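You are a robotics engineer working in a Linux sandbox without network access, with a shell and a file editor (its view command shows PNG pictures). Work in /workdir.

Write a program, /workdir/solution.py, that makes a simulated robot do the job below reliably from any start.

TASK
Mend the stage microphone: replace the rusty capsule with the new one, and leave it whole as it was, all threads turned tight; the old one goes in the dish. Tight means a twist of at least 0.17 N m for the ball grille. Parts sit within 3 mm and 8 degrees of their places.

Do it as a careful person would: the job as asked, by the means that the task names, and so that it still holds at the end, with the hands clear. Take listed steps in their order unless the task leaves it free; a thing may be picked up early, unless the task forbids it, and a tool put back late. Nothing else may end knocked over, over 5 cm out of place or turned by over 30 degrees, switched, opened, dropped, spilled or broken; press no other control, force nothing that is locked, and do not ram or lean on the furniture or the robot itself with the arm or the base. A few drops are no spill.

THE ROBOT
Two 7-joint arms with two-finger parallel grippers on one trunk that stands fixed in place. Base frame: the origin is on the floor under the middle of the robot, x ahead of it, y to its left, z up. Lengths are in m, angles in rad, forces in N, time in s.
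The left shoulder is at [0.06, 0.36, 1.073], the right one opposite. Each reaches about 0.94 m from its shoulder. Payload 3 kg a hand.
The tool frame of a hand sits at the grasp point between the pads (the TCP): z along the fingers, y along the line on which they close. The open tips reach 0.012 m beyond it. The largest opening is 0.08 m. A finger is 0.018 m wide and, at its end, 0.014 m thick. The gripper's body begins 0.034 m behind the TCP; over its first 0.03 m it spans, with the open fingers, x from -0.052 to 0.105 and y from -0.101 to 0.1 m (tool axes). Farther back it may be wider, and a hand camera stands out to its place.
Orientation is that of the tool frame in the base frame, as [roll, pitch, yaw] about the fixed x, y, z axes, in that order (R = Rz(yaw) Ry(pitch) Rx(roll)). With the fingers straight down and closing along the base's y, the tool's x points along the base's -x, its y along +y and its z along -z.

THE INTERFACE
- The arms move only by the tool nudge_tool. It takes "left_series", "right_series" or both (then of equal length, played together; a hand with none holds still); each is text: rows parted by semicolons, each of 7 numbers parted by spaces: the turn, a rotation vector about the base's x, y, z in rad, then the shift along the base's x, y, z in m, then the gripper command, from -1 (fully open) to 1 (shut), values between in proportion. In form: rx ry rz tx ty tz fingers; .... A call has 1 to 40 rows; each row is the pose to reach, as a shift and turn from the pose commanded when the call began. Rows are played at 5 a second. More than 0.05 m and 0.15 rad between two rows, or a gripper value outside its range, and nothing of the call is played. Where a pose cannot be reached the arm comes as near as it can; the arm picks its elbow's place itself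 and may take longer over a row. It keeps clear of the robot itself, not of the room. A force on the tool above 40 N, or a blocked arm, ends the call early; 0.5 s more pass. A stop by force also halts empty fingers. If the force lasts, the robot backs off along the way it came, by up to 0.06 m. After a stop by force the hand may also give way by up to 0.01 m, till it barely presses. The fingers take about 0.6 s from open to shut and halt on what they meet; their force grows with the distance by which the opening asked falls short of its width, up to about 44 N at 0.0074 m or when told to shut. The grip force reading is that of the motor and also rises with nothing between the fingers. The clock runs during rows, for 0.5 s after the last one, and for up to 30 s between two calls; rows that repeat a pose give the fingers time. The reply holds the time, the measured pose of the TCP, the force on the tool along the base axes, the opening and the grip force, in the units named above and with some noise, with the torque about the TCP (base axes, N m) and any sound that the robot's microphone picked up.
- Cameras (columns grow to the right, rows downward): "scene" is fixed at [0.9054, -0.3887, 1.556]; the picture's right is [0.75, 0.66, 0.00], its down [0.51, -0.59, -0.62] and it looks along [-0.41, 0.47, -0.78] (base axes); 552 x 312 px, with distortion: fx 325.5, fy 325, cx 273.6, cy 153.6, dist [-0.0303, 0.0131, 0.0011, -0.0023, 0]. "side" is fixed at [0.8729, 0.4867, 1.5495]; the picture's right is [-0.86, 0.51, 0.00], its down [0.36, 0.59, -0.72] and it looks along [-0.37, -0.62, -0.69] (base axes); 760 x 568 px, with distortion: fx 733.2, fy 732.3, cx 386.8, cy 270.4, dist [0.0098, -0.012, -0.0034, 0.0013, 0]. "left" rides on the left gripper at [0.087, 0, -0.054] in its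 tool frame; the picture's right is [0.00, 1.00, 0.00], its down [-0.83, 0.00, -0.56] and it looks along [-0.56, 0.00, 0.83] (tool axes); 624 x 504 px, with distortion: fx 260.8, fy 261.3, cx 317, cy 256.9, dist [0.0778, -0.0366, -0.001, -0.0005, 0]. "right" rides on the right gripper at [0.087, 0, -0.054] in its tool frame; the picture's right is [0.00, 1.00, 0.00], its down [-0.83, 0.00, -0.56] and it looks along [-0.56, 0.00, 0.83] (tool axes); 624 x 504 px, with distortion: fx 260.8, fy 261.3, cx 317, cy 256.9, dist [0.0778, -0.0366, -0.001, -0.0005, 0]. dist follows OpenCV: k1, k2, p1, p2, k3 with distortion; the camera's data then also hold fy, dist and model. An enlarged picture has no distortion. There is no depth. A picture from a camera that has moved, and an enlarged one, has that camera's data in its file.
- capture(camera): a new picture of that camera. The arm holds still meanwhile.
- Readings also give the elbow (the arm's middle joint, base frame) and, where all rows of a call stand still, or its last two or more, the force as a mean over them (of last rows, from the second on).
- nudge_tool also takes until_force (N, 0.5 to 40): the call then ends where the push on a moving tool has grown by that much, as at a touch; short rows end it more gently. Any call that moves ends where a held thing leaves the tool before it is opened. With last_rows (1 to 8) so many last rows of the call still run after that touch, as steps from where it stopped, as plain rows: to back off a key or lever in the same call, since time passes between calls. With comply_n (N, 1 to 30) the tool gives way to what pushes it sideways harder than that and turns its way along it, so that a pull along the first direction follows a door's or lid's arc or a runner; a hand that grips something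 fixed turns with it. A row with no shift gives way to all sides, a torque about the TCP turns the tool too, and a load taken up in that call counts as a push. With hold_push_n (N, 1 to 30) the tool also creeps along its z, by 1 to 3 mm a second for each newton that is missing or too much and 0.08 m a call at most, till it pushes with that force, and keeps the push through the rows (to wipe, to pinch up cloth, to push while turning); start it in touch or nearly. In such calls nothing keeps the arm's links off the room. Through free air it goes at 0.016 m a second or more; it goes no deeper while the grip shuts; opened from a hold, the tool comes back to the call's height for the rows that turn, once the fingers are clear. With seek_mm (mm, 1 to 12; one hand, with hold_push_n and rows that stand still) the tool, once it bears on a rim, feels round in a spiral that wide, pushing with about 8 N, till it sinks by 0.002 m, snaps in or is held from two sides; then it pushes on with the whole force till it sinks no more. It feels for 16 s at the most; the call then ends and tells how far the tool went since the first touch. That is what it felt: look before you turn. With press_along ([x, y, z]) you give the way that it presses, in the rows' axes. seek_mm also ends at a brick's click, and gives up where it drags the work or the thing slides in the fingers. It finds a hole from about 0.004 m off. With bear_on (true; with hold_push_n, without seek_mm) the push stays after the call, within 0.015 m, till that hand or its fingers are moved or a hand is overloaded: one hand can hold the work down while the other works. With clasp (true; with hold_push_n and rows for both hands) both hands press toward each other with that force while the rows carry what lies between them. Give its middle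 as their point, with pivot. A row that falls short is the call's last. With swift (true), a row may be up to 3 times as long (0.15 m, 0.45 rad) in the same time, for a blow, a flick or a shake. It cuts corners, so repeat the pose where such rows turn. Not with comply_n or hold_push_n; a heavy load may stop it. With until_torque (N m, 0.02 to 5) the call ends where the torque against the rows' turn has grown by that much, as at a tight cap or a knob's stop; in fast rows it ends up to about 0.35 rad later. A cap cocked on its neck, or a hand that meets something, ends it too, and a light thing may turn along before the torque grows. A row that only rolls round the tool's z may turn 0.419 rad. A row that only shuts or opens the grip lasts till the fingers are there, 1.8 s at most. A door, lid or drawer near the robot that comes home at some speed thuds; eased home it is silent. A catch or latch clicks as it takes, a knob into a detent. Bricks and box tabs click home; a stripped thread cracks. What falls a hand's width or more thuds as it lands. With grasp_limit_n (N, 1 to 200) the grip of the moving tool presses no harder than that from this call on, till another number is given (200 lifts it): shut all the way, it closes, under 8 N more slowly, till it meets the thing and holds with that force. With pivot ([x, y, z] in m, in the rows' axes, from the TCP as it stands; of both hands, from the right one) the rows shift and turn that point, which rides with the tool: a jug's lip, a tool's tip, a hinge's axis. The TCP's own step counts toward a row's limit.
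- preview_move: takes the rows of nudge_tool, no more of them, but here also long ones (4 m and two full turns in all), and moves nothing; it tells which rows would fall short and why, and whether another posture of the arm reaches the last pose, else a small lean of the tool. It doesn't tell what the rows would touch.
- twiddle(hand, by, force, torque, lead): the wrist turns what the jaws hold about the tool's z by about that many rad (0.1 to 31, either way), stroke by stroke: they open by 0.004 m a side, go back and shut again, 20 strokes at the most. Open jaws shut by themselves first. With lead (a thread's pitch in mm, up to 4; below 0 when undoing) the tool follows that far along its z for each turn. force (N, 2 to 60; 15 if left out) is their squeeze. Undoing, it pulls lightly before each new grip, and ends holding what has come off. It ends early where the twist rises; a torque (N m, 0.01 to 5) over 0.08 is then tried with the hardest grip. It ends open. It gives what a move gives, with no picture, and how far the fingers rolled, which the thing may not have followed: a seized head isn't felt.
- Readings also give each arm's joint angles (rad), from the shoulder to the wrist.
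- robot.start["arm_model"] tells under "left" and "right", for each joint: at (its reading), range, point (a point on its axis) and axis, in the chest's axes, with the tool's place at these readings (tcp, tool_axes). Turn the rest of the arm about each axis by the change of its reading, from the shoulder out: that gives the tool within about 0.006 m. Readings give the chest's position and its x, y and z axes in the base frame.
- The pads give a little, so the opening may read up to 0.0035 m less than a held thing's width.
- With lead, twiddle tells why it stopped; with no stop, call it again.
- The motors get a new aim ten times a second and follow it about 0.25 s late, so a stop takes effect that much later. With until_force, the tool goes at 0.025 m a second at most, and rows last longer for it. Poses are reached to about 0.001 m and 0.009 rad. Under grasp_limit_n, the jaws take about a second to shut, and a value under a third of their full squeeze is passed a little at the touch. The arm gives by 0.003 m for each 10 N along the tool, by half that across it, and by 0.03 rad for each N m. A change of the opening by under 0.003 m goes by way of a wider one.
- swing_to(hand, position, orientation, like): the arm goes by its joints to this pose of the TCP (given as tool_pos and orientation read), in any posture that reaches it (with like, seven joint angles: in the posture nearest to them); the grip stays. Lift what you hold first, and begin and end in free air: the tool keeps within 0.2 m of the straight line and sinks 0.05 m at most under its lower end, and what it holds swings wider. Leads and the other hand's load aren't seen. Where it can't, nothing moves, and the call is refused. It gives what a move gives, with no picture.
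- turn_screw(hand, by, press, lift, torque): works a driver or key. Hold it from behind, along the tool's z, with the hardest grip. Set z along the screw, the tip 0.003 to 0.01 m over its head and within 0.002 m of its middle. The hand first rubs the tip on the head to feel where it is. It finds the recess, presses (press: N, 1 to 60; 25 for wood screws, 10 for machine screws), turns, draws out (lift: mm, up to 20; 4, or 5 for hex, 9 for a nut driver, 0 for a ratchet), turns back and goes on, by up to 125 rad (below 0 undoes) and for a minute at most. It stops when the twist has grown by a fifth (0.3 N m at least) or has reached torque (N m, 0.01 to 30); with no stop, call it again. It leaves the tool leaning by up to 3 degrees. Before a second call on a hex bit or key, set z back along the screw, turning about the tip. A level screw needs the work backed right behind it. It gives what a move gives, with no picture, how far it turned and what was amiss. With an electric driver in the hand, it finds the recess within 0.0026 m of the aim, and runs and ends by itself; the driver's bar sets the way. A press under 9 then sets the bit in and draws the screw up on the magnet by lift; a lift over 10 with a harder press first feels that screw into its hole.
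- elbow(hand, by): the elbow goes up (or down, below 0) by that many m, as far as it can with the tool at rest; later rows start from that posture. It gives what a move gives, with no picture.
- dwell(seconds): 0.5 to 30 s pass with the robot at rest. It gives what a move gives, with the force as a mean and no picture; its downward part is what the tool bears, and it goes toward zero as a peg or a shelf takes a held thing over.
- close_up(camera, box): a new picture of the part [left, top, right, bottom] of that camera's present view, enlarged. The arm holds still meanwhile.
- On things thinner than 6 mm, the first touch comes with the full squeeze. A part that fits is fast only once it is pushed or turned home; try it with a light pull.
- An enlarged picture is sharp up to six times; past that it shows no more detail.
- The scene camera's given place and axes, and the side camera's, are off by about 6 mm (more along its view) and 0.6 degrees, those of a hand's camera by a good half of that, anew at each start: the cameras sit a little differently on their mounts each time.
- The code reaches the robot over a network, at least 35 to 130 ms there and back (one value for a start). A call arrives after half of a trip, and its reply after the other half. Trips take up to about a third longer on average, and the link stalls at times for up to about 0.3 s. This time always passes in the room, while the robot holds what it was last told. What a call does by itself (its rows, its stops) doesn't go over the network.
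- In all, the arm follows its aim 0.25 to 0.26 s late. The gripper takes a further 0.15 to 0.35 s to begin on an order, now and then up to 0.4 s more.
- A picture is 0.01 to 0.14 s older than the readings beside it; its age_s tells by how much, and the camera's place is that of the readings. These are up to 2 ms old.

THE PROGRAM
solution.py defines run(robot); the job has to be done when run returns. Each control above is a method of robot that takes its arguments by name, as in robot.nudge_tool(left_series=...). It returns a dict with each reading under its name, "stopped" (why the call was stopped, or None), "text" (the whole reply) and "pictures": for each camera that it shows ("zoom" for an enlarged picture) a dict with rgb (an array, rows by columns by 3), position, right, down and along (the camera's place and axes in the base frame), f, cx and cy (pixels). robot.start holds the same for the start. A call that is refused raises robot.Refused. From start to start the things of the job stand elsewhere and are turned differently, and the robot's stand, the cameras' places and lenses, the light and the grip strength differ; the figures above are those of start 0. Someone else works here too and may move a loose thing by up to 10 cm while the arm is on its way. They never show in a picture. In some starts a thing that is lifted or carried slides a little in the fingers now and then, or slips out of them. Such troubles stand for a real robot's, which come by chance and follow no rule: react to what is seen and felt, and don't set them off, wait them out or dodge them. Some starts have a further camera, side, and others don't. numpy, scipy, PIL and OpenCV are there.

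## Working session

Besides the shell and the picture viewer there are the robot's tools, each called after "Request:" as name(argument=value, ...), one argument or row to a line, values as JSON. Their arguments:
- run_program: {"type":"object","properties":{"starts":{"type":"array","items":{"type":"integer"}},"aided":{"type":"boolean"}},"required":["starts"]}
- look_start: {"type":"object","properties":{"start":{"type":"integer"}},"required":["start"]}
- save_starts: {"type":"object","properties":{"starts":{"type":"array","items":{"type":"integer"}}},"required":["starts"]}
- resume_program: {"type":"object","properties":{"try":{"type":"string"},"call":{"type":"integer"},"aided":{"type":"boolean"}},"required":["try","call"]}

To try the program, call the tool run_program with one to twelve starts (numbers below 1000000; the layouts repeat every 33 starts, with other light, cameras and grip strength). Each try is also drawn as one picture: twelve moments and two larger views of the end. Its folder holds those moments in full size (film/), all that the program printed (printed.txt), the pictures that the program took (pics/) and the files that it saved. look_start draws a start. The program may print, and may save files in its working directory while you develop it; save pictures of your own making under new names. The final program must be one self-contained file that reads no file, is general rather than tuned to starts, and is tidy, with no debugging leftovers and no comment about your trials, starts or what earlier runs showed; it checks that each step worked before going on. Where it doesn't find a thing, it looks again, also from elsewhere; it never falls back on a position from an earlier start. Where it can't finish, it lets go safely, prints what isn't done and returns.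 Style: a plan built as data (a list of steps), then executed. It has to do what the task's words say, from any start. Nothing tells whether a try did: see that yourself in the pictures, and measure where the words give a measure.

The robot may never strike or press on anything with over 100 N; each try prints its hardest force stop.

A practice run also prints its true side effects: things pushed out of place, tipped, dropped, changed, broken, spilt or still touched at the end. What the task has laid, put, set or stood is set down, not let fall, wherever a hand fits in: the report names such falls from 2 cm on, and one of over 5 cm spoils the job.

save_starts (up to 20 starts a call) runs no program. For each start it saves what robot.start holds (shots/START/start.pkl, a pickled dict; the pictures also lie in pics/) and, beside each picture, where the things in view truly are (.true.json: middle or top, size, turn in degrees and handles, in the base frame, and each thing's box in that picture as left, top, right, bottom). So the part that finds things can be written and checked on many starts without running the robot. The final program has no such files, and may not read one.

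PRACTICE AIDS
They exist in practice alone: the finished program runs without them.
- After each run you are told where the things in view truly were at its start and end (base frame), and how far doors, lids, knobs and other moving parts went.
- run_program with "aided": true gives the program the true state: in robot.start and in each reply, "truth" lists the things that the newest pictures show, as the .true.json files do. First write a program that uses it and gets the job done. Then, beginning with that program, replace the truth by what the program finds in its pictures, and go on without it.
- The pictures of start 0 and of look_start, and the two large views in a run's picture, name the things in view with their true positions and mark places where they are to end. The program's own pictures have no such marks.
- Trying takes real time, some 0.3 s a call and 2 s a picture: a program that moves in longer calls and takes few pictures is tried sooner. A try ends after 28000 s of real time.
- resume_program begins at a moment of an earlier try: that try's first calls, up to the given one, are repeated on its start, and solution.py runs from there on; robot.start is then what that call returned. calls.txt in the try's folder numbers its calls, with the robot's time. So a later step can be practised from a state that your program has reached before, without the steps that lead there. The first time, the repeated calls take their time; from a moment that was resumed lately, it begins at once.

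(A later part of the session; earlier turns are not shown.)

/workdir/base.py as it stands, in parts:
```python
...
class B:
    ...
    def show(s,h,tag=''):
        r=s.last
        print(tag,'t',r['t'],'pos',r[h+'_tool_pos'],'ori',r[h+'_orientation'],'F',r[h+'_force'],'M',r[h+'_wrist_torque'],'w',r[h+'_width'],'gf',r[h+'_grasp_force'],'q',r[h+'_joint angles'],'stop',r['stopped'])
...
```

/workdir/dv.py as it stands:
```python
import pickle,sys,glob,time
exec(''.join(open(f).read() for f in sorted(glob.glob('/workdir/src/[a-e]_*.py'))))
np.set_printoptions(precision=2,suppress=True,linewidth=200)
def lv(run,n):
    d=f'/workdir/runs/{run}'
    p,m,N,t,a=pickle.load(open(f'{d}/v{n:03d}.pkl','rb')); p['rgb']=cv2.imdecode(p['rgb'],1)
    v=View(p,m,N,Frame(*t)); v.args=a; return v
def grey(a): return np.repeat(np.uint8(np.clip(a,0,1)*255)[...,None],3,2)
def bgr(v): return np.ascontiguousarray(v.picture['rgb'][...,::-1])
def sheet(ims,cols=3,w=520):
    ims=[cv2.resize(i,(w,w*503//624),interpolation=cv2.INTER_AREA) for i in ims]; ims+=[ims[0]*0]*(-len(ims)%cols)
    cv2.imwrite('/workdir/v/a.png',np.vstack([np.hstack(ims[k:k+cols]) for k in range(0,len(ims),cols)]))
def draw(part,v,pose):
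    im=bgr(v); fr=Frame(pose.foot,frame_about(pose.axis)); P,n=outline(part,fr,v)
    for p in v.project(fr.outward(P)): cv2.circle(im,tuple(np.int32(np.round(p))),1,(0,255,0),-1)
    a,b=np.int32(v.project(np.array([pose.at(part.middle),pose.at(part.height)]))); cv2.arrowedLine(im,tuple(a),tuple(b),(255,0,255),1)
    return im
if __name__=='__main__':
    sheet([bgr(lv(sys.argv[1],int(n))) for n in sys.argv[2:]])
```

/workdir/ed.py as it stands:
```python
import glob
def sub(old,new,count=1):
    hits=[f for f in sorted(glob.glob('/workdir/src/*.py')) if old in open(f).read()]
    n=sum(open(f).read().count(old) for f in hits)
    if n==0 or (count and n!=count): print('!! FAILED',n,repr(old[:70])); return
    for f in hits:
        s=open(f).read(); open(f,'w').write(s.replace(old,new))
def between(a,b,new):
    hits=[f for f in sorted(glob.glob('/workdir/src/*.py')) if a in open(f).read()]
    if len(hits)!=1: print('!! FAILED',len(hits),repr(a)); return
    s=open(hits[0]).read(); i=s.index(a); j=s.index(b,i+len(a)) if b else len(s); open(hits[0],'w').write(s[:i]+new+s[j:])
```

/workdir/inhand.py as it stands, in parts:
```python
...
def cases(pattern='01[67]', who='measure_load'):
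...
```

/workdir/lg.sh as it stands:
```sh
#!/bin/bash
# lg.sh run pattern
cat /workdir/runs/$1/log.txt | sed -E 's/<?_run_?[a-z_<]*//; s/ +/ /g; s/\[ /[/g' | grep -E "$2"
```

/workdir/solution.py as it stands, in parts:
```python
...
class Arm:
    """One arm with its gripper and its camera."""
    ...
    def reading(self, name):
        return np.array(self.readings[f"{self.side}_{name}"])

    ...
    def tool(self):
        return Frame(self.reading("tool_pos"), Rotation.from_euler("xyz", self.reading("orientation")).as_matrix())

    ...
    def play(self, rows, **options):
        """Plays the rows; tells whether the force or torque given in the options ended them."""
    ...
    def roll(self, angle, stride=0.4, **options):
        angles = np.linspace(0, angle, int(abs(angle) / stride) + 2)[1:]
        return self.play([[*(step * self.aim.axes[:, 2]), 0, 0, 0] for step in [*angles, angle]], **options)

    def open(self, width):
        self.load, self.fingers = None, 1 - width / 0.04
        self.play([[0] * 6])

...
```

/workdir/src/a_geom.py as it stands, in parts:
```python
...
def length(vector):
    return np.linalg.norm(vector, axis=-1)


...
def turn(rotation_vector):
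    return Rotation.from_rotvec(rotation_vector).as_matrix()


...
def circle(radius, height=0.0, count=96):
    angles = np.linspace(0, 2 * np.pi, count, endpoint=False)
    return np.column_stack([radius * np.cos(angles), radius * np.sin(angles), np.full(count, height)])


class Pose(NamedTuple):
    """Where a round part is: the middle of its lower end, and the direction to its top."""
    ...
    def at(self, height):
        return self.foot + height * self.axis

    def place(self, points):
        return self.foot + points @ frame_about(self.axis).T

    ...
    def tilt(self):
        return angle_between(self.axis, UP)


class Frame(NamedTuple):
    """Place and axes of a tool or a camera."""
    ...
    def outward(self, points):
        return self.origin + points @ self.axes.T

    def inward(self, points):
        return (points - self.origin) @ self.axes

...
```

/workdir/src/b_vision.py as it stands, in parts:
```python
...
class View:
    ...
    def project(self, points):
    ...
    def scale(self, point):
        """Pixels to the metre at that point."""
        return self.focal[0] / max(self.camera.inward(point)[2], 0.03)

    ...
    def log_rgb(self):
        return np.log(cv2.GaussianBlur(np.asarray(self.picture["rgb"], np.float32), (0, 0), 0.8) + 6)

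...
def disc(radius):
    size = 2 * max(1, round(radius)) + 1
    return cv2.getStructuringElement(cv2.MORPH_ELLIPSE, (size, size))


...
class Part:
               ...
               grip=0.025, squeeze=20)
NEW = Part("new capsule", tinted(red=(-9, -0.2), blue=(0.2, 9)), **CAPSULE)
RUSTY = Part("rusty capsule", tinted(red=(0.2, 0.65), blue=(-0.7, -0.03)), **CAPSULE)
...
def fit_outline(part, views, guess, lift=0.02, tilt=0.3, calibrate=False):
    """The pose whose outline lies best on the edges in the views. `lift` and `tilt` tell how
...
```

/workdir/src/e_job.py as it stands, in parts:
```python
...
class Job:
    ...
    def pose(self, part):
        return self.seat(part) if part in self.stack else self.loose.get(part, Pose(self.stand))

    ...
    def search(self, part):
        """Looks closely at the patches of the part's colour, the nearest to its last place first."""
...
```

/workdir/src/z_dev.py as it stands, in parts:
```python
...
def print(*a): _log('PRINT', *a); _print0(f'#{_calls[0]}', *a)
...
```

```bash
cd /workdir && ./lg.sh 017_start8 '.' | sed -n '/STEP set the grille/,$p' | sed -E 's/ q\[[^]]*\]//; s/yaw[-0-9.]+//g' | cut -c1-200 | head -40; python dv.py 017_start8 15 16 17 18 19 20
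```

```text
STEP set the grille aside call 61 cpu5
 #62 t112.5 l open<pick<fetch<set_aside n1 p[677.7 225.9 910.7] err[-1.28 -0.37 -0.3 ] F[0.7 -0.9 0. ] Mz-0.03 w0.0678 MIC [679. 226. 820.] z0.75 tilt0 
 #63 t117.1 l travel<inspect<pick<fetch<set_aside n20 p[677.5 226.3 994.8] err[-1.48 0.03 -0.2 ] F[0. 0. 0.2] Mz-0.01 w0.0678 MIC [679. 226. 820.] z0.75 tilt0 
 #64 t118.5 l travel<inspect<pick<fetch<set_aside n4 p[678.4 225.7 972. ] err[-0.58 -0.57 -1. ] F[-0.4 -0.2 0.6] Mz-0.01 w0.0678 MIC [679. 226. 820.] z0.75 tilt0 
 #65 view 16 left close_up
 fit ball grille guess [678.98 226.27 880. ] [0. 0. 1.] -> [679.05 226.41 883.29] [-0. 0. 1.] q0.81 
 fit ball grille guess [681.81 224.14 880. ] [0. 0. 1.] -> [679.04 226.42 883.3 ] [-0. 0. 1.] q0.80 
 MEASURE inspect<pick<fetch<set_aside ball grille [679.06 226.4 910.29] z883.3 tilt0.9 TRUE [679. 226. 910.] z0.883 tilt0 
 #66 t122.6 l move<pick<fetch<set_aside n16 p[677. 227. 905.7] err[-2.05 0.59 -1.59] F[1. 0.1 1.2] Mz0.02 w0.0678 {'until_force': 4} MIC [679. 226. 820.] z0.75 tilt0 
 #67 t124.3 l shut<pick<fetch<set_aside n1 p[677.3 227.2 905.8] err[-1.24 0.64 -1.09] F[0.3 -0.4 0.7] Mz0.01 w0.0517 {'grasp_limit_n': 25} MIC [679. 226. 820.] z0.75 tilt0 
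 #68 t126.9 l move<lift<pick<fetch<set_aside n10 p[677.7 226.8 953.2] err[-0.84 0.24 0.31] F[-0.2 -0.2 -0.9] Mz0.01 w0.0517 [679. 225. 957.] z0.931 tilt0  MIC [676. 226. 820.] z0.75 tilt0 
 #69 t130.1 l travel<set_down<set_aside n13 p[597.8 358.2 833.4] err[0.67 0.49 0.86] F[0.5 -0.2 -0.8] Mz-0.01 w0.0517 [599. 357. 838.] z0.81 tilt1  MIC [676. 226. 820.] z0.75 tilt0 
 #70 view 17 left close_up
 fit ball grille guess [599.58 357.56 810.85] [0. -0. 1.] -> [599.93 357.46 810.72] [0. -0. 1.] q0.65 
 fit ball grille guess [598.16 358.83 810.85] [0. -0. 1.] -> [599.92 357.46 810.72] [0. -0. 1.] q0.65 
 fit ball grille guess [611.35 338.54 800.85] [0. -0. 1.] -> [611.78 338.88 801.8 ] [0. -0. 1.] q0.29 
 fit ball grille guess [639.37 313.33 790.85] [0. -0. 1.] -> [637.9 314.38 790.96] [0. -0. 1.] q0.32 
 MEASURE measure_load<set_down<set_aside ball grille [600.04 357.37 837.72] z810.7 tilt0.3 TRUE [599. 357. 838.] z0.81 tilt1 
 #71 t133.8 l move<set_down<set_aside n13 p[595.5 356.9 778.7] err[-1.25 -0.91 0.02] F[-0.4 0.5 -1.5] Mz-0.01 w0.0517 {'until_force': 4} [597. 356. 783.] z0.755 tilt1  MIC [676. 226. 820.] z0.75 tilt0
 >> nudge_tool stopped in row 8 (left hand): the force on the tool changed by as much as was asked; the commanded pose now lies on the row's line, as far along as the tool got
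 #72 t136.0 l move<set_down<set_aside n15 p[595.9 357.5 773. ] err[-0.85 -0.31 6.32] F[0.5 0. -0.3] Mz-0.03 w0.0517 {'until_force': 3} [597. 356. 777.] z0.75 tilt1  MIC [676. 226. 820.] z0.75 tilt0 
 #73 t137.2 l open<let_go<set_down<set_aside n1 p[596. 357.5 773. ] err[-0.59 -0.19 -0.02] F[-0.2 0.4 -0.1] Mz-0.01 w0.0677 MIC [676. 226. 820.] z0.75 tilt0 
 #74 t139.0 l move<let_go<set_down<set_aside n6 p[596.7 356.9 817.3] err[0.11 -0.79 -0.72] F[0.6 0.6 0. ] Mz0.01 w0.0677 MIC [676. 226. 820.] z0.75 tilt0 
STEP set the liner aside call 74 cpu6
 #75 t140.7 l open<pick<fetch<set_aside n1 p[596.7 356.9 817.2] err[0.08 -0.59 -0.64] F[-1. 0. 0.5] Mz0.0 w0.0458 MIC [676. 226. 820.] z0.75 tilt0 
 #76 t143.7 l travel<inspect<pick<fetch<set_aside n12 p[679.4 226.3 970.6] err[0.35 -0.11 2.05] F[0.2 0.7 0.6] Mz-0.01 w0.0458 MIC [676. 226. 820.] z0.75 tilt0 
 #77 view 18 left close_up
 fit foam liner guess [679.05 226.41 889. ] [0. 0. 1.] -> [676.54 226.01 884. ] [0.25 0.03 0.97] q0.05 
 fit foam liner guess [658.42 237.16 889. ] [0. 0. 1.] -> [666.32 232.88 885.39] [-0.08 0.05 1. ] q0.08 
 MEASURE inspect<pick<fetch<set_aside foam liner None TRUE [597. 356. 764.] z0.75 tilt0 
PRINT While trying to set the liner aside: the foam liner is not where it was.
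 #78 t146.9 l travel<park<survey n12 p[461.6 328.6 1203. ] err[1.5 -1.4 0.1] F[-0.1 0.1 -0.2] Mz0.0 w0.0458 MIC [676. 226. 820.] z0.75 tilt0 
 #79 view 19 left look
 #80 view 20 right look
 #81 view 21 left close_up
 fit new capsule guess [830. 126. 750.] [0. 0. 1.] -> [815.21 136.36 753.39] [0.46 -0.24 0.85] q0.58 
 fit new capsule guess [822.22 133.23 750. ] [0. 0. 1.] -> [821.97 132.81 750.09] [-0.02 0.01 1. ] q0.94 
 MEASURE search<survey new capsule [821.6 133.04 766.38] z750.1 tilt1.5 TRUE [822. 133. 766.] z0.75 tilt0 
 #82 view 22 left close_up
 fit ball grille guess [596. 357. 750.] [0. 0. 1.] -> [597.22 357.06 749.76] [-0. -0. 1.] q0.87 
```

View /workdir/v/a.png

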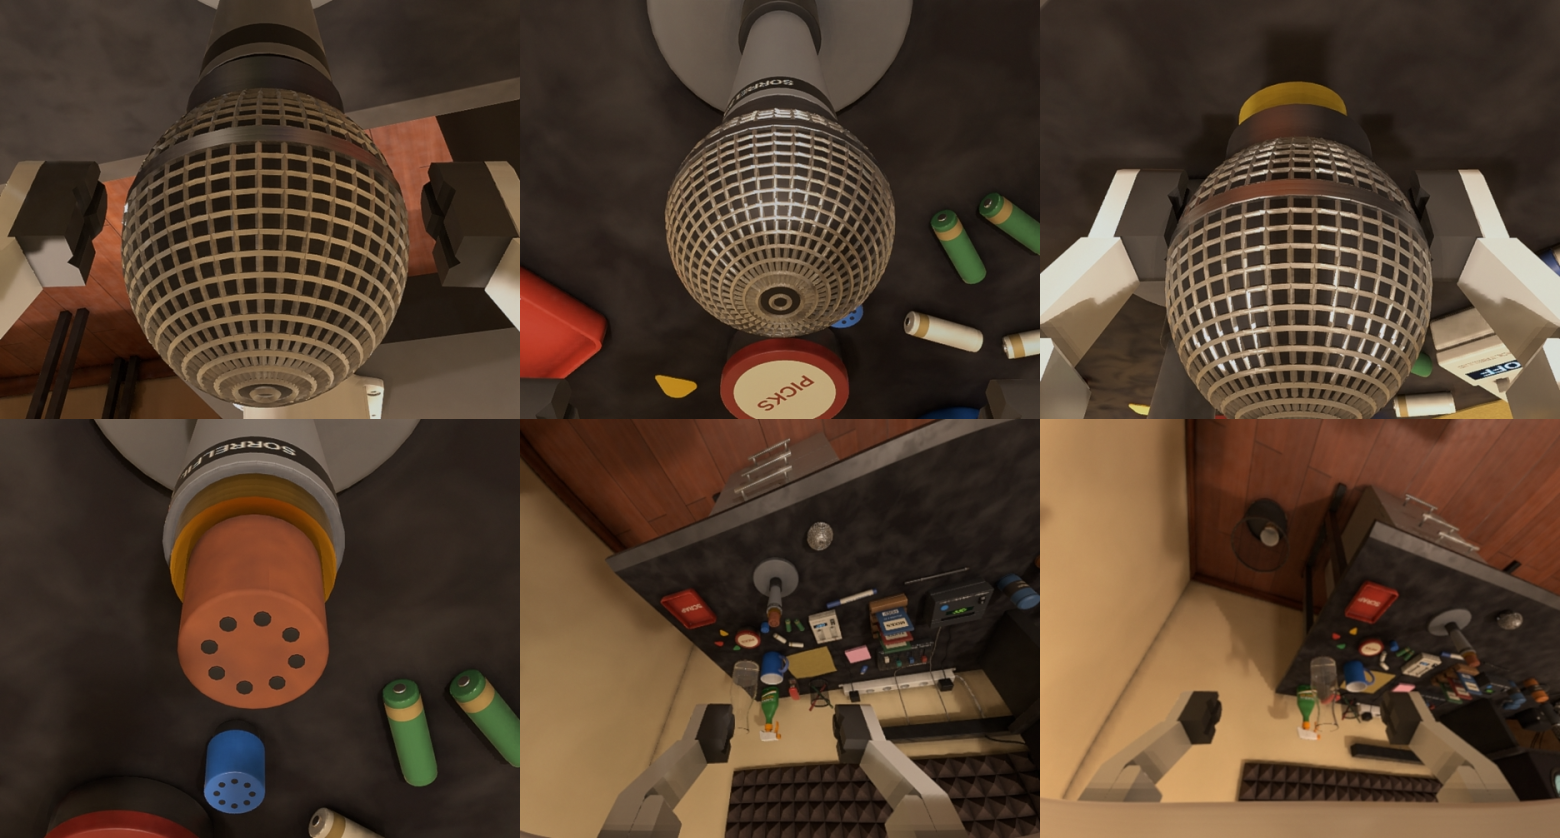

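```bash
cd /workdir && sed -n 64,70p runs/017_start8/calls.txt | cut -c1-200; cat src/[a-d]_*.py > solution.py && cat >> solution.py <<'E'
def run(robot):
    np.set_printoptions(precision=2, suppress=True, linewidth=200)
    out=open('log.txt','w')
    arm=Arm.__new__(Arm); arm.robot,arm.side,arm.readings=robot,'left',robot.start
    arm.aim=arm.tool; arm.fingers=1.0; arm.load=None
    def tr(rep):
        return ' '.join(f"{t['name'][:5]} {np.array(t['centre'])*1e3} t{t['tilt']}" for t in rep.get('truth',[]) if t.get('name') in ('stage microphone handle','ball grille','foam liner','rusty capsule'))
    for k in range(16):
        arm.play([[0,0,0,0,0,0.003]]*2)
        print(k,arm.tool.origin*1e3,arm.reading('force'),tr(arm.readings),file=out)
    out.close()
E
```

```text
64 118.5 s nudge_tool
65 118.6 s close_up
66 122.6 s nudge_tool
67 124.3 s nudge_tool
68 126.9 s nudge_tool
69 130.1 s nudge_tool
70 130.2 s close_up
```

Request:
resume_program(
  try="017_start8",
  call=67,
  aided=true,
)

```text
start 8: the program ran to its end; ended at 140 s after 16 calls; force stops 0; side effects: sm grille is still touched; picture: runs/019_start8/film.png
truly, at the start (base frame, m): stage microphone handle middle [0.679, 0.226, 0.82], turned -88.0 degrees; new capsule middle [0.822, 0.133, 0.766], turned -166.0 degrees; ball grille middle [0.679, 0.226, 0.907], turned -88.0 degrees; scrap top [0.69, -0.045, 0.754], turned -90.0 degrees; dish middle [0.69, -0.045, 0.761], turned -90.0 degrees; guitar pick middle [0.819, -0.019, 0.751], turned -90.0 degrees; tin lid middle [0.85, 0.06, 0.778], turned -90.0 degrees
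truly, at the end (base frame, m): stage microphone handle middle [0.679, 0.226, 0.82], turned -88.0 degrees; new capsule middle [0.822, 0.133, 0.766], turned -166.0 degrees; foam liner middle [0.679, 0.225, 0.904], turned -87.0 degrees; ball grille middle [0.68, 0.225, 0.96], turned 3.0 degrees; scrap top [0.69, -0.045, 0.754], turned -90.0 degrees; battery middle [0.85, 0.2, 0.757], turned -104.0 degrees; battery middle [0.86, 0.233, 0.757], turned -82.0 degrees; charger switch middle [0.857, 0.336, 0.78], turned to -12.0 degrees (shut -12.0, open 12.0); second spring contact middle [0.885, 0.29, 0.776], slid to -0.0 (shut 0.0, open 0.004); marker middle [0.808, 0.398, 0.757], turned -86.0 degrees; first spring contact middle [0.885, 0.33, 0.776], slid to -0.0 (shut 0.0, open 0.004); tin lid middle [0.85, 0.06, 0.778], turned -90.0 degrees; battery charger middle [0.893, 0.31, 0.765], turned -90.0 degrees; battery middle [0.901, 0.151, 0.757], turned -66.0 degrees; pick tin middle [0.85, 0.06, 0.765], turned -90.0 degrees; dish middle [0.69, -0.045, 0.761], turned -90.0 degrees
truly, parts that move: charger switch turns from -12 (shut) to 12 (open) degrees: -12 at the start, -12 to -12 on the way, -12 at the end; second spring contact slides from 0 (shut) to 4 (open) mm: -0 at the start, -0 to -0 on the way, -0 at the end; first spring contact slides from 0 (shut) to 4 (open) mm: -0 at the start, -0 to -0 on the way, -0 at the end
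```

```bash
cd /workdir && sed -E 's/ +/ /g' runs/019*/log.txt | cut -c1-200
```

```text
0 [677.3 227.1 909.6] [ 0.4 0.2 -0.1] stage [679. 226. 820.] t0 ball [679. 226. 914.] t0
1 [677.3 227. 912.5] [ 0.5 -0.4 -0.8] stage [679. 226. 820.] t0 ball [679. 226. 917.] t0
2 [677.7 227. 915.9] [ 0.5 0.4 -0.5] stage [679. 226. 820.] t0 ball [679. 226. 920.] t0
3 [677.2 226.8 918.3] [-0.7 0.1 -1.3] stage [679. 226. 820.] t0 ball [679. 225. 923.] t0
4 [677.5 226.5 921.1] [-0.8 -0.7 0.1] stage [679. 226. 820.] t0 ball [679. 225. 926.] t0
5 [677.7 226.6 924.1] [ 0.6 0.2 -1.2] stage [679. 226. 820.] t0 ball [679. 225. 928.] t0
6 [678.3 225.9 927. ] [ 0.4 0.1 -0.4] stage [679. 226. 820.] t0 ball [680. 225. 932.] t0
7 [678.1 226. 931.3] [-0.7 0.2 -0.7] stage [679. 226. 820.] t0 ball [680. 225. 936.] t0
8 [678.1 226.1 933.4] [ 0.3 -0.3 -1. ] stage [679. 226. 820.] t0 ball [679. 225. 938.] t0
9 [678.1 226.2 936.4] [ 0.5 0.3 -0.1] stage [679. 226. 820.] t0 ball [679. 225. 941.] t0
10 [677.4 226.9 940.4] [-1. 0.2 -0.6] stage [679. 226. 820.] t0 ball [679. 225. 945.] t0
11 [678. 226.1 944.2] [-0.5 -0.1 -0.6] stage [679. 226. 820.] t0 ball [679. 225. 949.] t0
12 [677.7 226.2 947.3] [-0.2 0.3 -0.2] stage [679. 226. 820.] t0 ball [679. 225. 952.] t0
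13 [677.8 226.1 950.4] [ 0.6 0.2 -1.3] stage [679. 226. 820.] t0 ball [679. 225. 955.] t0
14 [678.2 226.4 952.7] [-0.6 0.3 0. ] stage [679. 226. 820.] t0 ball [680. 225. 957.] t0
15 [678. 226.3 955.6] [-0.4 0.2 -0.5] stage [679. 226. 820.] t0 ball [680. 225. 960.] t0
```

```bash
cd /workdir && cat > micmove.py <<'E'
import re,glob,sys,numpy as np
for d in sorted(glob.glob(f'runs/{sys.argv[1]}_start*')):
    last=None; out=[]
    for l in open(d+'/log.txt'):
        m=re.search(r'#(\d+) t\S+ \w (\S+).*MIC \[(.*?)\] z\S+ tilt(\S+) yaw(\S+)',l)
        if m:
            p=np.array([float(x) for x in m[3].split()]); yaw=float(m[5])
            if last is not None and (np.abs(p-last[0]).max()>1.5 or abs(yaw-last[1])>3 or m[4]!='0'): out.append(f'#{m[1]} {m[2][:22]} {(p-last[0])[:2]} yaw{yaw-last[1]:+.0f} t{m[4]}')
            last=p,yaw
    print(d,'; '.join(out))
E
python micmove.py '01[567]'
```

```text
runs/015_start1 
runs/015_start2 
runs/015_start3 
runs/015_start5 
runs/015_start6 
runs/015_start7 
runs/015_start8 
runs/015_start9 
runs/016_start2 
runs/017_start1 
runs/017_start10 #65 move<lift<pick<fetch<s [-1.  2.] yaw+0 t0
runs/017_start11 #26 roll<unscrew [2. 0.] yaw+2 t0
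runs/017_start12 #26 roll<unscrew [ 0. -3.] yaw+4 t0; #37 roll<unscrew [ 3. -4.] yaw+7 t0; #46 roll<unscrew [ 3. -4.] yaw+6 t0; #55 roll<unscrew [ 1. -3.] yaw+4 t0
runs/017_start13 #194 move<screw_tight [0. 0.] yaw+0 t1
runs/017_start14 #166 shut<grip_grille<screw [0. 1.] yaw+0 t1
runs/017_start3 #198 roll<screw_tight [0. 3.] yaw-2 t0; #210 roll<screw_tight [2. 0.] yaw-3 t0
runs/017_start5 
runs/017_start6 #205 roll<screw_tight [2. 1.] yaw-1 t0; #206 roll<screw_tight [1. 2.] yaw-3 t0
runs/017_start7 
runs/017_start8 #68 move<lift<pick<fetch<s [-3.  0.] yaw+0 t0
runs/017_start9 
```

```bash
cd /workdir && ./lg.sh 017_start12 '.' | sed -n '/STEP calib/,/STEP set the grille/p' | grep -v 'view\|>>' | grep -vE '^ fit.*q[0-9.]+ $' | sed -E 's/ q\[[^]]*\]//' | cut -c1-200 | sed -n 8,45p
```

```text
 fit ball grille guess [763.83 167.28 880. ] [-0.01 0.01 1. ] -> [763.73 167.43 880. ] [-0.01 0. 1. ] q0.77 [-4.04 0.29 -4.54 0.38 2.89 3.31]
STEP unscrew the grille call 16 cpu3
 #17 t27.9 l open<unscrew n1 p[765.2 170.1 1023.9] err[-0.85 -0.17 -0.51] F[-0.4 -0.4 0.1] Mz-0.01 w0.0679 MIC [763. 168. 820.] z0.75 tilt0 yaw-129.0
 #18 t32.5 l travel<inspect<unscrew n20 p[763.3 167.6 1000.1] err[-0.7 -0.34 -0.02] F[-0.1 0.1 0.4] Mz0.01 w0.0679 MIC [763. 168. 820.] z0.75 tilt0 yaw-129.0
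 #19 t34.6 l travel<inspect<unscrew n7 p[761.9 166.8 971.8] err[-1.66 -0.65 -1.2 ] F[0.2 0. 0.7] Mz-0.01 w0.0679 MIC [763. 168. 820.] z0.75 tilt0 yaw-129.0
 MEASURE inspect<unscrew ball grille [763.5 167.32 907.56] z880.6 tilt0.7 TRUE [763. 168. 907.] z0.88 tilt0 yaw-129.0
 #21 t37.5 l roll<grip_grille<unscrew n10 p[762.6 168.3 972.5] err[-0.55 1.01 -0.2 ] F[-0.2 0. 0.2] Mz0.02 w0.0679 MIC [763. 168. 820.] z0.75 tilt0 yaw-129.0
 MEASURE grip_grille<unscrew ball grille [763.78 167.4 907.45] z880.5 tilt0.2 TRUE [763. 168. 907.] z0.88 tilt0 yaw-129.0
 #23 t41.6 l move<grip_grille<unscrew n15 p[762.1 167.9 908.4] err[-1.68 0.5 -0.05] F[0.3 0.4 -0.2] Mz-0.02 w0.0679 {'until_force': 4} MIC [763. 168. 820.] z0.75 tilt0 yaw-129.0
 #24 t43.3 l shut<grip_grille<unscrew n1 p[762.7 168.6 908.5] err[-0.66 1.07 0.06] F[0.6 1.3 0. ] Mz0.04 w0.0513 {'grasp_limit_n': 200} MIC [763. 168. 820.] z0.75 tilt0 yaw-129.0
 #25 t45.3 l move<unscrew n7 p[763. 168.3 908.5] err[-0.36 0.77 4.56] F[-5.4 2. 8. ] Mz-0.01 w0.0513 MIC [764. 168. 820.] z0.75 tilt0 yaw-129.0
 #26 t48.1 l roll<unscrew n11 p[763.5 165.1 908.4] err[0.14 -2.43 4.46] F[-5.8 -2.8 6.9] Mz0.02 w0.0513 MIC [764. 165. 820.] z0.75 tilt0 yaw-125.0
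 #27 t49.7 l move<unscrew n5 p[763.5 164.5 908.7] err[0. -0.6 0.3] F[-5.2 -0.6 0.8] Mz0.01 w0.0513 MIC [764. 165. 820.] z0.75 tilt0 yaw-125.0
 #28 t53.8 l roll<unscrew n17 p[764.6 164.6 909. ] err[1.1 -0.5 0.6] F[-6.1 1.2 6.9] Mz-0.02 w0.051 {'hold_push_n': 6} MIC [764. 164. 820.] z0.75 tilt0 yaw-124.0
 #29 t55.0 l move<unscrew n3 p[765.3 164.3 909.4] err[0.7 -0.3 0.4] F[-5.8 0.9 1.2] Mz-0.04 w0.051 MIC [765. 164. 820.] z0.75 tilt0 yaw-124.0
 #30 t57.0 l move<unscrew n14 p[764.4 164.9 909. ] err[-0.2 0.3 -7. ] F[-3.6 1.7 -0.5] Mz-0.02 w0.051 {'until_force': 4} MIC [764. 164. 820.] z0.75 tilt0 yaw-124.0
 #31 t58.0 l open<unscrew n1 p[765.7 165.5 908.9] err[1.1 0.9 -0.1] F[0.4 1. 0.3] Mz-0.01 w0.0682 MIC [764. 164. 820.] z0.75 tilt0 yaw-124.0
 #32 t59.3 l move<unscrew n3 p[765.5 167.5 911. ] err[1.72 0.1 0. ] F[-0.6 0.5 0. ] Mz-0.04 w0.0682 MIC [764. 164. 820.] z0.75 tilt0 yaw-124.0
 #33 t62.7 l roll<grip_grille<unscrew n14 p[765.3 166.9 912. ] err[1.52 -0.5 1. ] F[0.4 0.7 0.4] Mz0.01 w0.0682 MIC [764. 164. 820.] z0.75 tilt0 yaw-124.0
 MEASURE grip_grille<unscrew ball grille [764.31 163.4 907.88] z880.9 tilt0.6 TRUE [764. 164. 908.] z0.881 tilt0 yaw171.0
 #35 t64.3 l move<grip_grille<unscrew n3 p[765.8 162.9 909.7] err[1.48 -0.5 0.82] F[0.2 -0.3 0.9] Mz-0.01 w0.0682 {'until_force': 4} MIC [764. 164. 820.] z0.75 tilt0 yaw-124.0
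 #36 t65.9 l shut<grip_grille<unscrew n1 p[765.9 163.3 909.8] err[1.58 -0.1 0.92] F[0.3 2.6 -0.6] Mz-0.02 w0.0513 {'grasp_limit_n': 25} MIC [764. 164. 820.] z0.75 tilt0 yaw-124.0
 #37 t70.3 l roll<unscrew n18 p[766.1 158.7 910.5] err[1.78 -4.7 1.62] F[2.4 -4.3 4.2] Mz0.01 w0.0513 {'hold_push_n': 6} MIC [767. 160. 820.] z0.75 tilt0 yaw-117.0
 #38 t71.5 l move<unscrew n3 p[767.1 158.2 910.6] err[1. -0.5 0.1] F[-4. 2.2 2. ] Mz-0.01 w0.0513 MIC [767. 160. 820.] z0.75 tilt0 yaw-117.0
 #39 t73.4 l move<unscrew n14 p[766.9 158.3 910.5] err[0.8 -0.4 -7. ] F[-3.5 2. 1. ] Mz0.02 w0.0513 {'until_force': 4} MIC [767. 160. 820.] z0.75 tilt0 yaw-117.0
 #40 t74.8 l open<unscrew n1 p[766.9 158.3 910.5] err[0.8 -0.4 0. ] F[1. -0.4 -0.7] Mz0.0 w0.0682 MIC [767. 160. 820.] z0.75 tilt0 yaw-117.0
 #41 t76.0 l move<unscrew n3 p[764.8 162.9 910.2] err[0.48 -0.5 -0.8 ] F[0.5 -0.1 -0.2] Mz-0.01 w0.0682 MIC [767. 160. 820.] z0.75 tilt0 yaw-117.0
 #42 t79.4 l roll<grip_grille<unscrew n14 p[765.3 161.8 910.9] err[0.98 -1.6 -0.1 ] F[0.2 -0.9 0.5] Mz0.03 w0.0682 MIC [767. 160. 820.] z0.75 tilt0 yaw-117.0
 MEASURE grip_grille<unscrew ball grille [767.03 159.47 908.96] z882.0 tilt0.7 TRUE [767. 160. 909.] z0.882 tilt0 yaw98.0
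 #44 t81.0 l move<grip_grille<unscrew n3 p[768.8 158.2 909.7] err[1.76 -1.26 -0.26] F[0.2 0.2 -0.8] Mz0.0 w0.0682 {'until_force': 4} MIC [767. 160. 820.] z0.75 tilt0 yaw-117.0
 #45 t82.6 l shut<grip_grille<unscrew n1 p[768.9 159.2 909.7] err[1.86 -0.26 -0.26] F[-0.5 0.3 -0.6] Mz0.01 w0.0503 {'grasp_limit_n': 25} MIC [767. 160. 820.] z0.75 tilt0 yaw-117.0
 #46 t87.0 l roll<unscrew n18 p[769.7 154.6 909.9] err[2.66 -4.86 -0.06] F[1.9 -6.1 4.7] Mz0.02 w0.0499 {'hold_push_n': 6} MIC [770. 156. 820.] z0.75 tilt0 yaw-111.0
 #47 t88.2 l move<unscrew n3 p[770.6 153.7 910.2] err[0.9 -0.9 0.3] F[-5. 1.1 2.6] Mz-0.04 w0.0499 MIC [770. 156. 820.] z0.75 tilt0 yaw-111.0
 #48 t90.0 l move<unscrew n14 p[770.2 153.9 910.1] err[0.5 -0.7 -6.8] F[-4.2 1.1 0.9] Mz-0.02 w0.0499 {'until_force': 4} MIC [770. 156. 820.] z0.75 tilt0 yaw-111.0
 #49 t91.2 l open<unscrew n1 p[771.1 153.5 910.1] err[1.4 -1.1 0. ] F[0.1 -0.2 0.1] Mz0.01 w0.0679 MIC [770. 156. 820.] z0.75 tilt0 yaw-111.0
 #50 t92.4 l move<unscrew n3 p[768.8 157.9 910.1] err[1.76 -1.56 -0.9 ] F[0. -0.3 0.3] Mz0.03 w0.0679 MIC [770. 156. 820.] z0.75 tilt0 yaw-111.0
 #51 t95.8 l roll<grip_grille<unscrew n14 p[768.7 158.4 910.3] err[1.66 -1.06 -0.7 ] F[0. 0.2 0.4] Mz0.0 w0.0679 MIC [770. 156. 820.] z0.75 tilt0 yaw-111.0
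 MEASURE grip_grille<unscrew ball grille [770.13 155.34 909.59] z882.6 tilt0.7 TRUE [770. 156. 909.] z0.883 tilt0 yaw27.0
```

```bash
cd /workdir && cat src/[a-d]_*.py > solution.py && cat >> solution.py <<'E'
def run(robot):
    np.set_printoptions(precision=2, suppress=True, linewidth=200)
    out=open('log.txt','w')
    arm=Arm.__new__(Arm); arm.robot,arm.side,arm.readings=robot,'left',robot.start
    arm.aim=arm.tool; arm.fingers=1.0; arm.load=None
    def tr(rep):
        return ' '.join(f"{t['name'][:5]} {np.array(t['centre'])*1e3} t{t['tilt']} y{t['yaw']}" for t in rep.get('truth',[]) if t.get('name') in ('stage microphone handle','ball grille'))
    def say(k):
        print(k,arm.readings['t'],arm.tool.origin*1e3,arm.tool.axes[:,2],arm.reading('force'),arm.reading('joint angles')[6],tr(arm.readings),[l for l in arm.readings['text'].split('\n') if not l.startswith(('t:', 'left', 'right', 'chest', 'truth'))][:3],file=out)
    say('start')
    for k in range(4):
        arm.roll(-1.35,0.3,hold_push_n=6,comply_n=1); say(k)
    arm.roll(5.4,0.3,hold_push_n=6,comply_n=2,until_torque=0.12); say('back')
    arm.roll(-5.4,0.3,hold_push_n=6,comply_n=2); say('fwd')
    out.close()
E
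```

```text
(no output)
```

Request:
resume_program(
  try="017_start12",
  call=36,
  aided=true,
)

```text
start 12: the program ran to its end; ended at 82 s after 6 calls; force stops 0; side effects: sm grille is still touched; picture: runs/020_start12/film.png
truly, at the start (base frame, m): stage microphone handle middle [0.763, 0.168, 0.82], turned -129.0 degrees; new capsule middle [0.708, -0.005, 0.766], turned 31.0 degrees; ball grille middle [0.763, 0.168, 0.907], turned -129.0 degrees; scrap top [0.74, -0.095, 0.754], turned -90.0 degrees; dish middle [0.74, -0.095, 0.761], turned -90.0 degrees; guitar pick middle [0.869, -0.069, 0.751], turned -90.0 degrees
truly, at the end (base frame, m): stage microphone handle middle [0.764, 0.164, 0.82], turned -124.0 degrees; new capsule middle [0.708, -0.005, 0.766], turned 31.0 degrees; ball grille middle [0.764, 0.164, 0.909], turned 121.0 degrees; scrap top [0.74, -0.095, 0.754], turned -90.0 degrees; battery middle [0.9, 0.15, 0.757], turned -104.0 degrees; battery middle [0.91, 0.183, 0.757], turned -82.0 degrees; charger switch middle [0.907, 0.286, 0.78], turned to -12.0 degrees (shut -12.0, open 12.0); second spring contact middle [0.935, 0.24, 0.776], slid to -0.0 (shut 0.0, open 0.004); tin lid middle [0.9, 0.01, 0.778], turned -90.0 degrees; battery charger middle [0.943, 0.26, 0.765], turned -90.0 degrees; battery middle [0.951, 0.101, 0.757], turned -66.0 degrees; pick tin middle [0.9, 0.01, 0.765], turned -90.0 degrees; marker middle [0.858, 0.348, 0.757], turned -86.0 degrees; battery middle [1.004, 0.142, 0.757], turned -28.0 degrees; guitar pick middle [0.869, -0.069, 0.751], turned -90.0 degrees; dish middle [0.74, -0.095, 0.761], turned -90.0 degrees
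truly, parts that move: charger switch turns from -12 (shut) to 12 (open) degrees: -12 at the start, -12 to -12 on the way, -12 at the end; second spring contact slides from 0 (shut) to 4 (open) mm: -0 at the start, -0 to -0 on the way, -0 at the end
```

```bash
cd /workdir && sed -E 's/ +/ /g' runs/020*/log.txt | cut -c1-420; cat runs/020*/printed.txt | tail -5
```

```text
start 65.9 [766. 163.4 910. ] [-0. 0. -1.] [0.7 1.7 0.2] -2.965 stage [764. 164. 820.] t0 y-124.0 ball [764. 164. 908.] t0 y171.0 []
0 67.7 [765.2 165.5 910. ] [-0. 0. -1.] [-2.7 2.3 5.6] -1.7 stage [764. 164. 820.] t0 y-124.0 ball [764. 164. 908.] t0 y-111.0 []
1 69.5 [762.9 165.5 910.2] [ 0. -0. -1.] [-4.1 0.8 8.4] -0.443 stage [764. 164. 820.] t0 y-124.0 ball [764. 164. 908.] t0 y-34.0 []
2 71.3 [762.7 163. 910.4] [ 0. -0. -1.] [-2.7 -2. 6.5] 0.822 stage [764. 164. 820.] t0 y-124.0 ball [764. 164. 908.] t0 y44.0 []
3 73.1 [764.9 162.2 910.8] [ 0. -0. -1.] [ 0.9 -1.6 5.7] 2.084 stage [764. 164. 820.] t0 y-124.0 ball [764. 164. 909.] t0 y121.0 []
back 77.7 [765.8 163.7 909.7] [ 0. -0. -1.] [ 0.9 -2.3 3.6] -2.936 stage [764. 164. 820.] t0 y-124.0 ball [764. 164. 908.] t0 y172.0 []
fwd 82.3 [764.9 162.5 910.4] [ 0. 0. -1.] [ 3.5 -1.5 6.1] 2.089 stage [764. 164. 820.] t0 y-124.0 ball [764. 164. 909.] t0 y121.0 []
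```

```bash
cd /workdir && cat >> src/b_vision.py <<'E'

def vents_pose(part, view, pose):
    """A capsule's pose from the ring of dark vents in its top, or None where they don't all show."""
    vents = circle(VENT_RING, part.height, VENT_COUNT)
    size = VENT_SIZE * view.scale(pose.at(part.height))
    darkness = cv2.morphologyEx(view.log_rgb.max(axis=2), cv2.MORPH_BLACKHAT, disc(0.7 * size))
    _, _, boxes, spots = cv2.connectedComponentsWithStats(np.uint8(darkness > 0.4))
    spots = spots[np.abs(boxes[:, 2:4].max(axis=1) / size - 1) < 0.3]
    ring = view.project(pose.place(circle(VENT_RING, part.height)))
    spots = spots[np.argsort(length(spots[:, None] - ring).min(axis=1))[:VENT_COUNT]]
    if len(spots) < VENT_COUNT:
        return None
    spots = spots[np.argsort(np.arctan2(*(spots - spots.mean(axis=0)).T))]
    _, rotation, shift = cv2.solvePnP(vents, (spots - view.centre) / view.focal, np.eye(3), None)
    found = Frame(view.camera.outward(shift.ravel()), view.camera.axes @ turn(rotation.ravel()))
    if length(view.project(found.outward(vents)) - spots).max() > 0.06 * size:
        return None
    return Pose(found.origin, found.axes[:, 2])

E
cat > e_.py <<'E'
from ed import *
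sub('''NEW = Part(''','''VENT_COUNT, VENT_RING, VENT_SIZE = 8, 0.0075, 0.0027
NEW = Part(''')
E
python e_.py
cat > t_a.py <<'E'
from inhand import *
ims=[]
for who in ('inspect','measure_load'):
  for run,n,part,g,t,tilt,r in cases(who=who):
    if part in (NEW,):
        v=lv(run,n)
        if who=='inspect': 
            if n%2: continue
            g=fit_outline(part,[v],g).pose
        p=vents_pose(part,v,g)
        if p is None: print(run,n,None,np.round(g.axis@v.tool.axes,2)); continue
        print(run,n,'ratio %.4f'%(length(p.at(.0326)-v.camera.origin)/length(g.at(.0326)-v.camera.origin)),'fit-true',np.round((p.at(part.height/2)-t)*1e3,1),'tilt %.1f'%np.degrees(p.tilt),tilt,'foot fit-guess',np.round((p.foot-g.foot)@v.tool.axes*1e3,1),'y',np.round(v.tool.inward(p.foot)[1]*1e3,1), 'axis',np.round(p.axis@v.tool.axes*100,1))
E
python t_a.py
```

```text
016_start2 24 ratio 1.0691 fit-true [10.2  1.2 -4.3] tilt 0.1 0.0 foot fit-guess [-6.7 -0.1  7.6] y -1.7 axis [-34.4  -0.2 -93.9]
017_start11 22 ratio 1.0698 fit-true [ 6.1 -3.  -7.7] tilt 0.3 0.0 foot fit-guess [-5.8 -0.6  7.7] y -5.7 axis [  -0.3   -0.5 -100. ]
017_start13 26 ratio 1.0698 fit-true [ 3.8  1.4 -9.8] tilt 0.1 0.0 foot fit-guess [-5.9 -0.2  7.9] y -1.4 axis [ 27.3   0.3 -96.2]
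017_start13 28 ratio 1.0723 fit-true [ 2.9 -4.4 -9.9] tilt 0.1 0.0 foot fit-guess [-6.3  0.1  9.6] y 0.5 axis [   0.3   -0.2 -100. ]
017_start14 22 ratio 1.0679 fit-true [ 8.8 -3.7 -3.3] tilt 0.3 0.0 foot fit-guess [-6.2 -0.1  7.8] y -5.4 axis [-50.4   0.2 -86.4]
017_start3 22 ratio 1.0680 fit-true [ 4.2 -5.7 -7.4] tilt 0.2 0.0 foot fit-guess [ -7.8 -12.6   8.6] y -10.2 axis [  -0.4    0.3 -100. ]
017_start5 22 ratio 1.0718 fit-true [ 5.  -4.1 -7. ] tilt 0.0 0.0 foot fit-guess [-6.1 -0.1  7.4] y -2.7 axis [  -0.2   -0.3 -100. ]
017_start6 22 ratio 0.9546 fit-true [-2.5 -0.5 -8.8] tilt 0.2 0.0 foot fit-guess [ 7.7  3.1 -0.9] y 1.6 axis [ 35.2   0.6 -93.6]
017_start7 22 ratio 1.0682 fit-true [ 6.8 -4.7 -4.3] tilt 0.1 0.0 foot fit-guess [-6.1  0.2  7. ] y 0.8 axis [-34.6  -0.2 -93.8]
016_start2 26 None [-0.35 -0.   -0.94]
017_start1 33 None [-0.17  0.   -0.99]
017_start1 40 None [-0.17  0.01 -0.99]
017_start1 47 None [-0.17  0.01 -0.99]
017_start10 23 ratio 1.0647 fit-true [ 5.3 -2.1 -3.4] tilt 1.1 1.0 foot fit-guess [-5.2  1.1  3.3] y 0.8 axis [   0.2    0.3 -100. ]
017_start10 30 ratio 1.0602 fit-true [ 4.3 -1.7 -4.1] tilt 0.8 1.0 foot fit-guess [-4.9  0.9  3.4] y 0.6 axis [   0.2    0.3 -100. ]
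017_start11 24 None [ 0.01 -0.01 -1.  ]
017_start12 25 None [ 0. -0. -1.]
017_start12 32 None [ 0. -0. -1.]
017_start12 39 None [ 0.  0. -1.]
017_start13 25 ratio 1.0745 fit-true [ 4.5  1.2 -5.9] tilt 0.4 0.0 foot fit-guess [-6.7  0.5  3.4] y 1.0 axis [ 33.6   0.3 -94.2]
017_start14 24 None [-0.5  -0.   -0.86]
017_start3 24 None [-0.    0.01 -1.  ]
017_start3 31 None [ 0.01 -0.1  -0.99]
017_start3 38 None [ 0.01 -0.1  -1.  ]
017_start5 24 None [ 0.01 -0.   -1.  ]
017_start5 31 None [ 0.01 -0.01 -1.  ]
017_start5 38 None [-0.   -0.13 -0.99]
017_start6 24 None [ 0.35  0.   -0.94]
017_start7 24 None [-0.34  0.   -0.94]
017_start7 31 None [-0.4  -0.   -0.92]
017_start7 38 None [-0.39 -0.01 -0.92]
017_start9 29 None [-0.15 -0.   -0.99]
017_start9 36 ratio 0.9661 fit-true [ 5.2 -3.1 -1. ] tilt 7.9 8.0 foot fit-guess [-2.3 -0.9 -3.2] y -0.3 axis [-16.8  -0.2 -98.6]
017_start9 43 ratio 0.9650 fit-true [ 5.2 -2.3 -1.9] tilt 7.7 8.0 foot fit-guess [-2.4 -0.7 -3.3] y -0.1 axis [-16.9  -0.  -98.6]
```

```bash
cd /workdir && sed -i 's/8, 0.0075, 0.0027/8, 0.007, 0.0026/' src/b_vision.py && cat > t_b.py <<'E'
from inhand import *
ims=[]; seen=set()
for run,n,part,g,t,tilt,r in cases():
    if part is NEW and run not in seen:
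        seen.add(run); view=lv(run,n)
        size = VENT_SIZE * view.scale(g.at(part.height))
        darkness = cv2.morphologyEx(view.log_rgb.max(axis=2), cv2.MORPH_BLACKHAT, disc(0.7 * size))
        im=grey(darkness/1.5); im[darkness>0.4,2]=255
        cv2.putText(im,f'{run} {n} {size:.0f}',(5,25),0,0.8,(255,255,255),2); ims.append(im)
sheet(ims[:12],4,400)
E
python t_b.py
```

```text
(no output)
```

View /workdir/v/a.png

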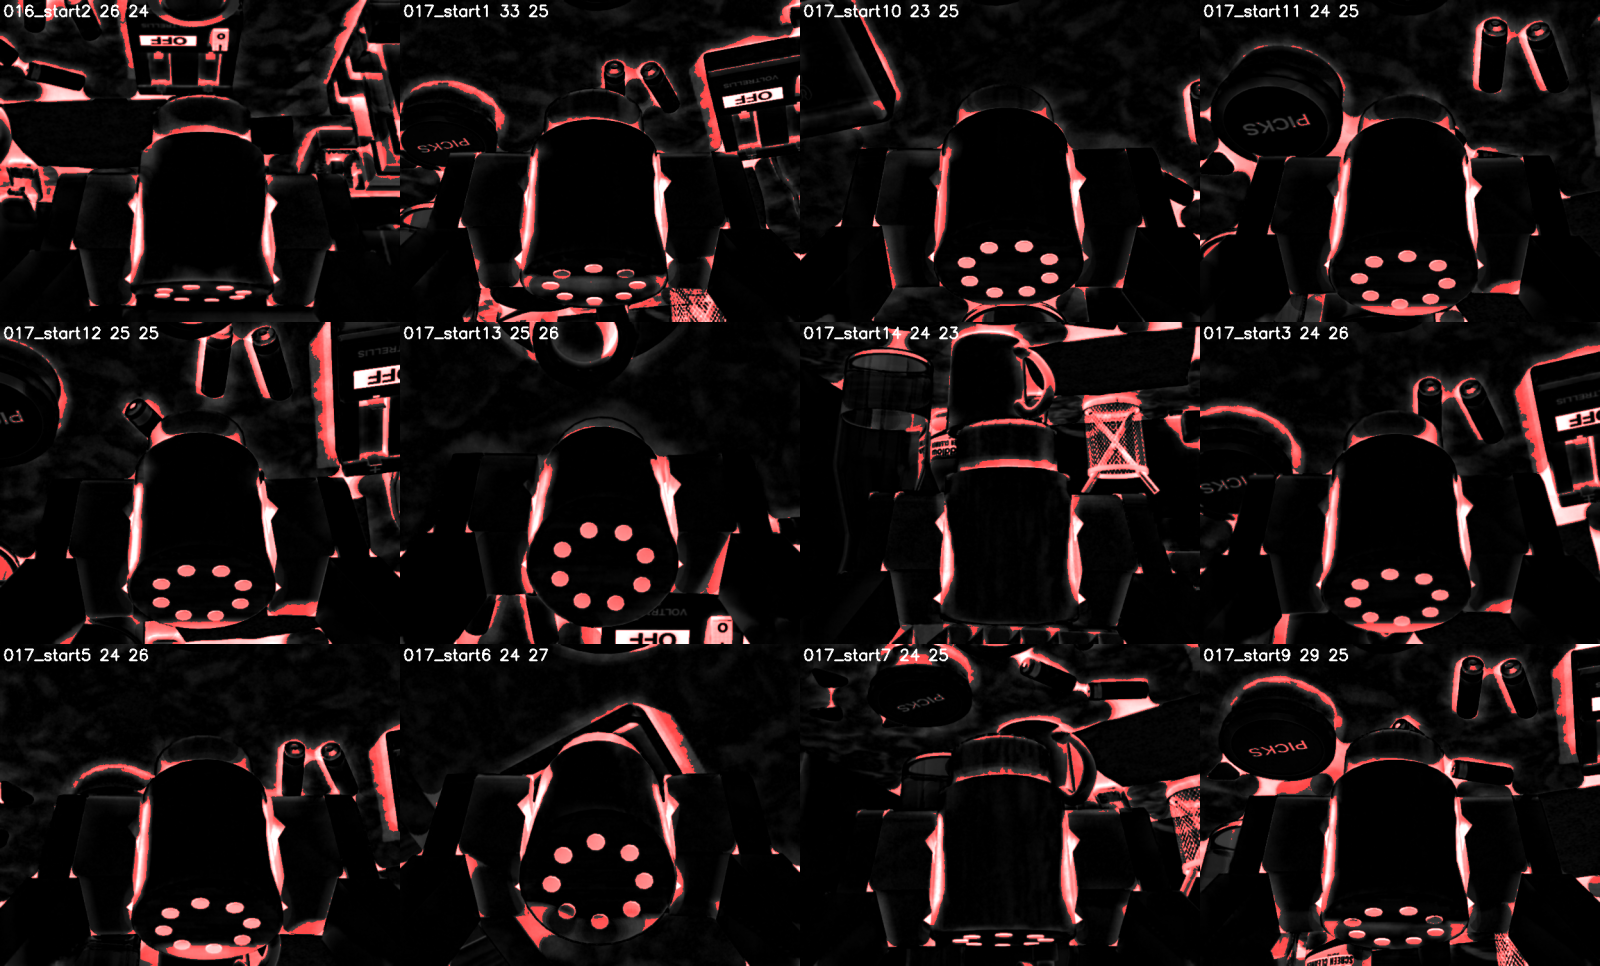

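```bash
cd /workdir && sed -i 's/darkness = .*/darkness = cv2.morphologyEx(view.tint[...,1]-view.tint[...,0], cv2.MORPH_BLACKHAT, np.ones((1,int(1.5*size)),np.uint8))/' t_b.py && python t_b.py
```

```text
(no output)
```

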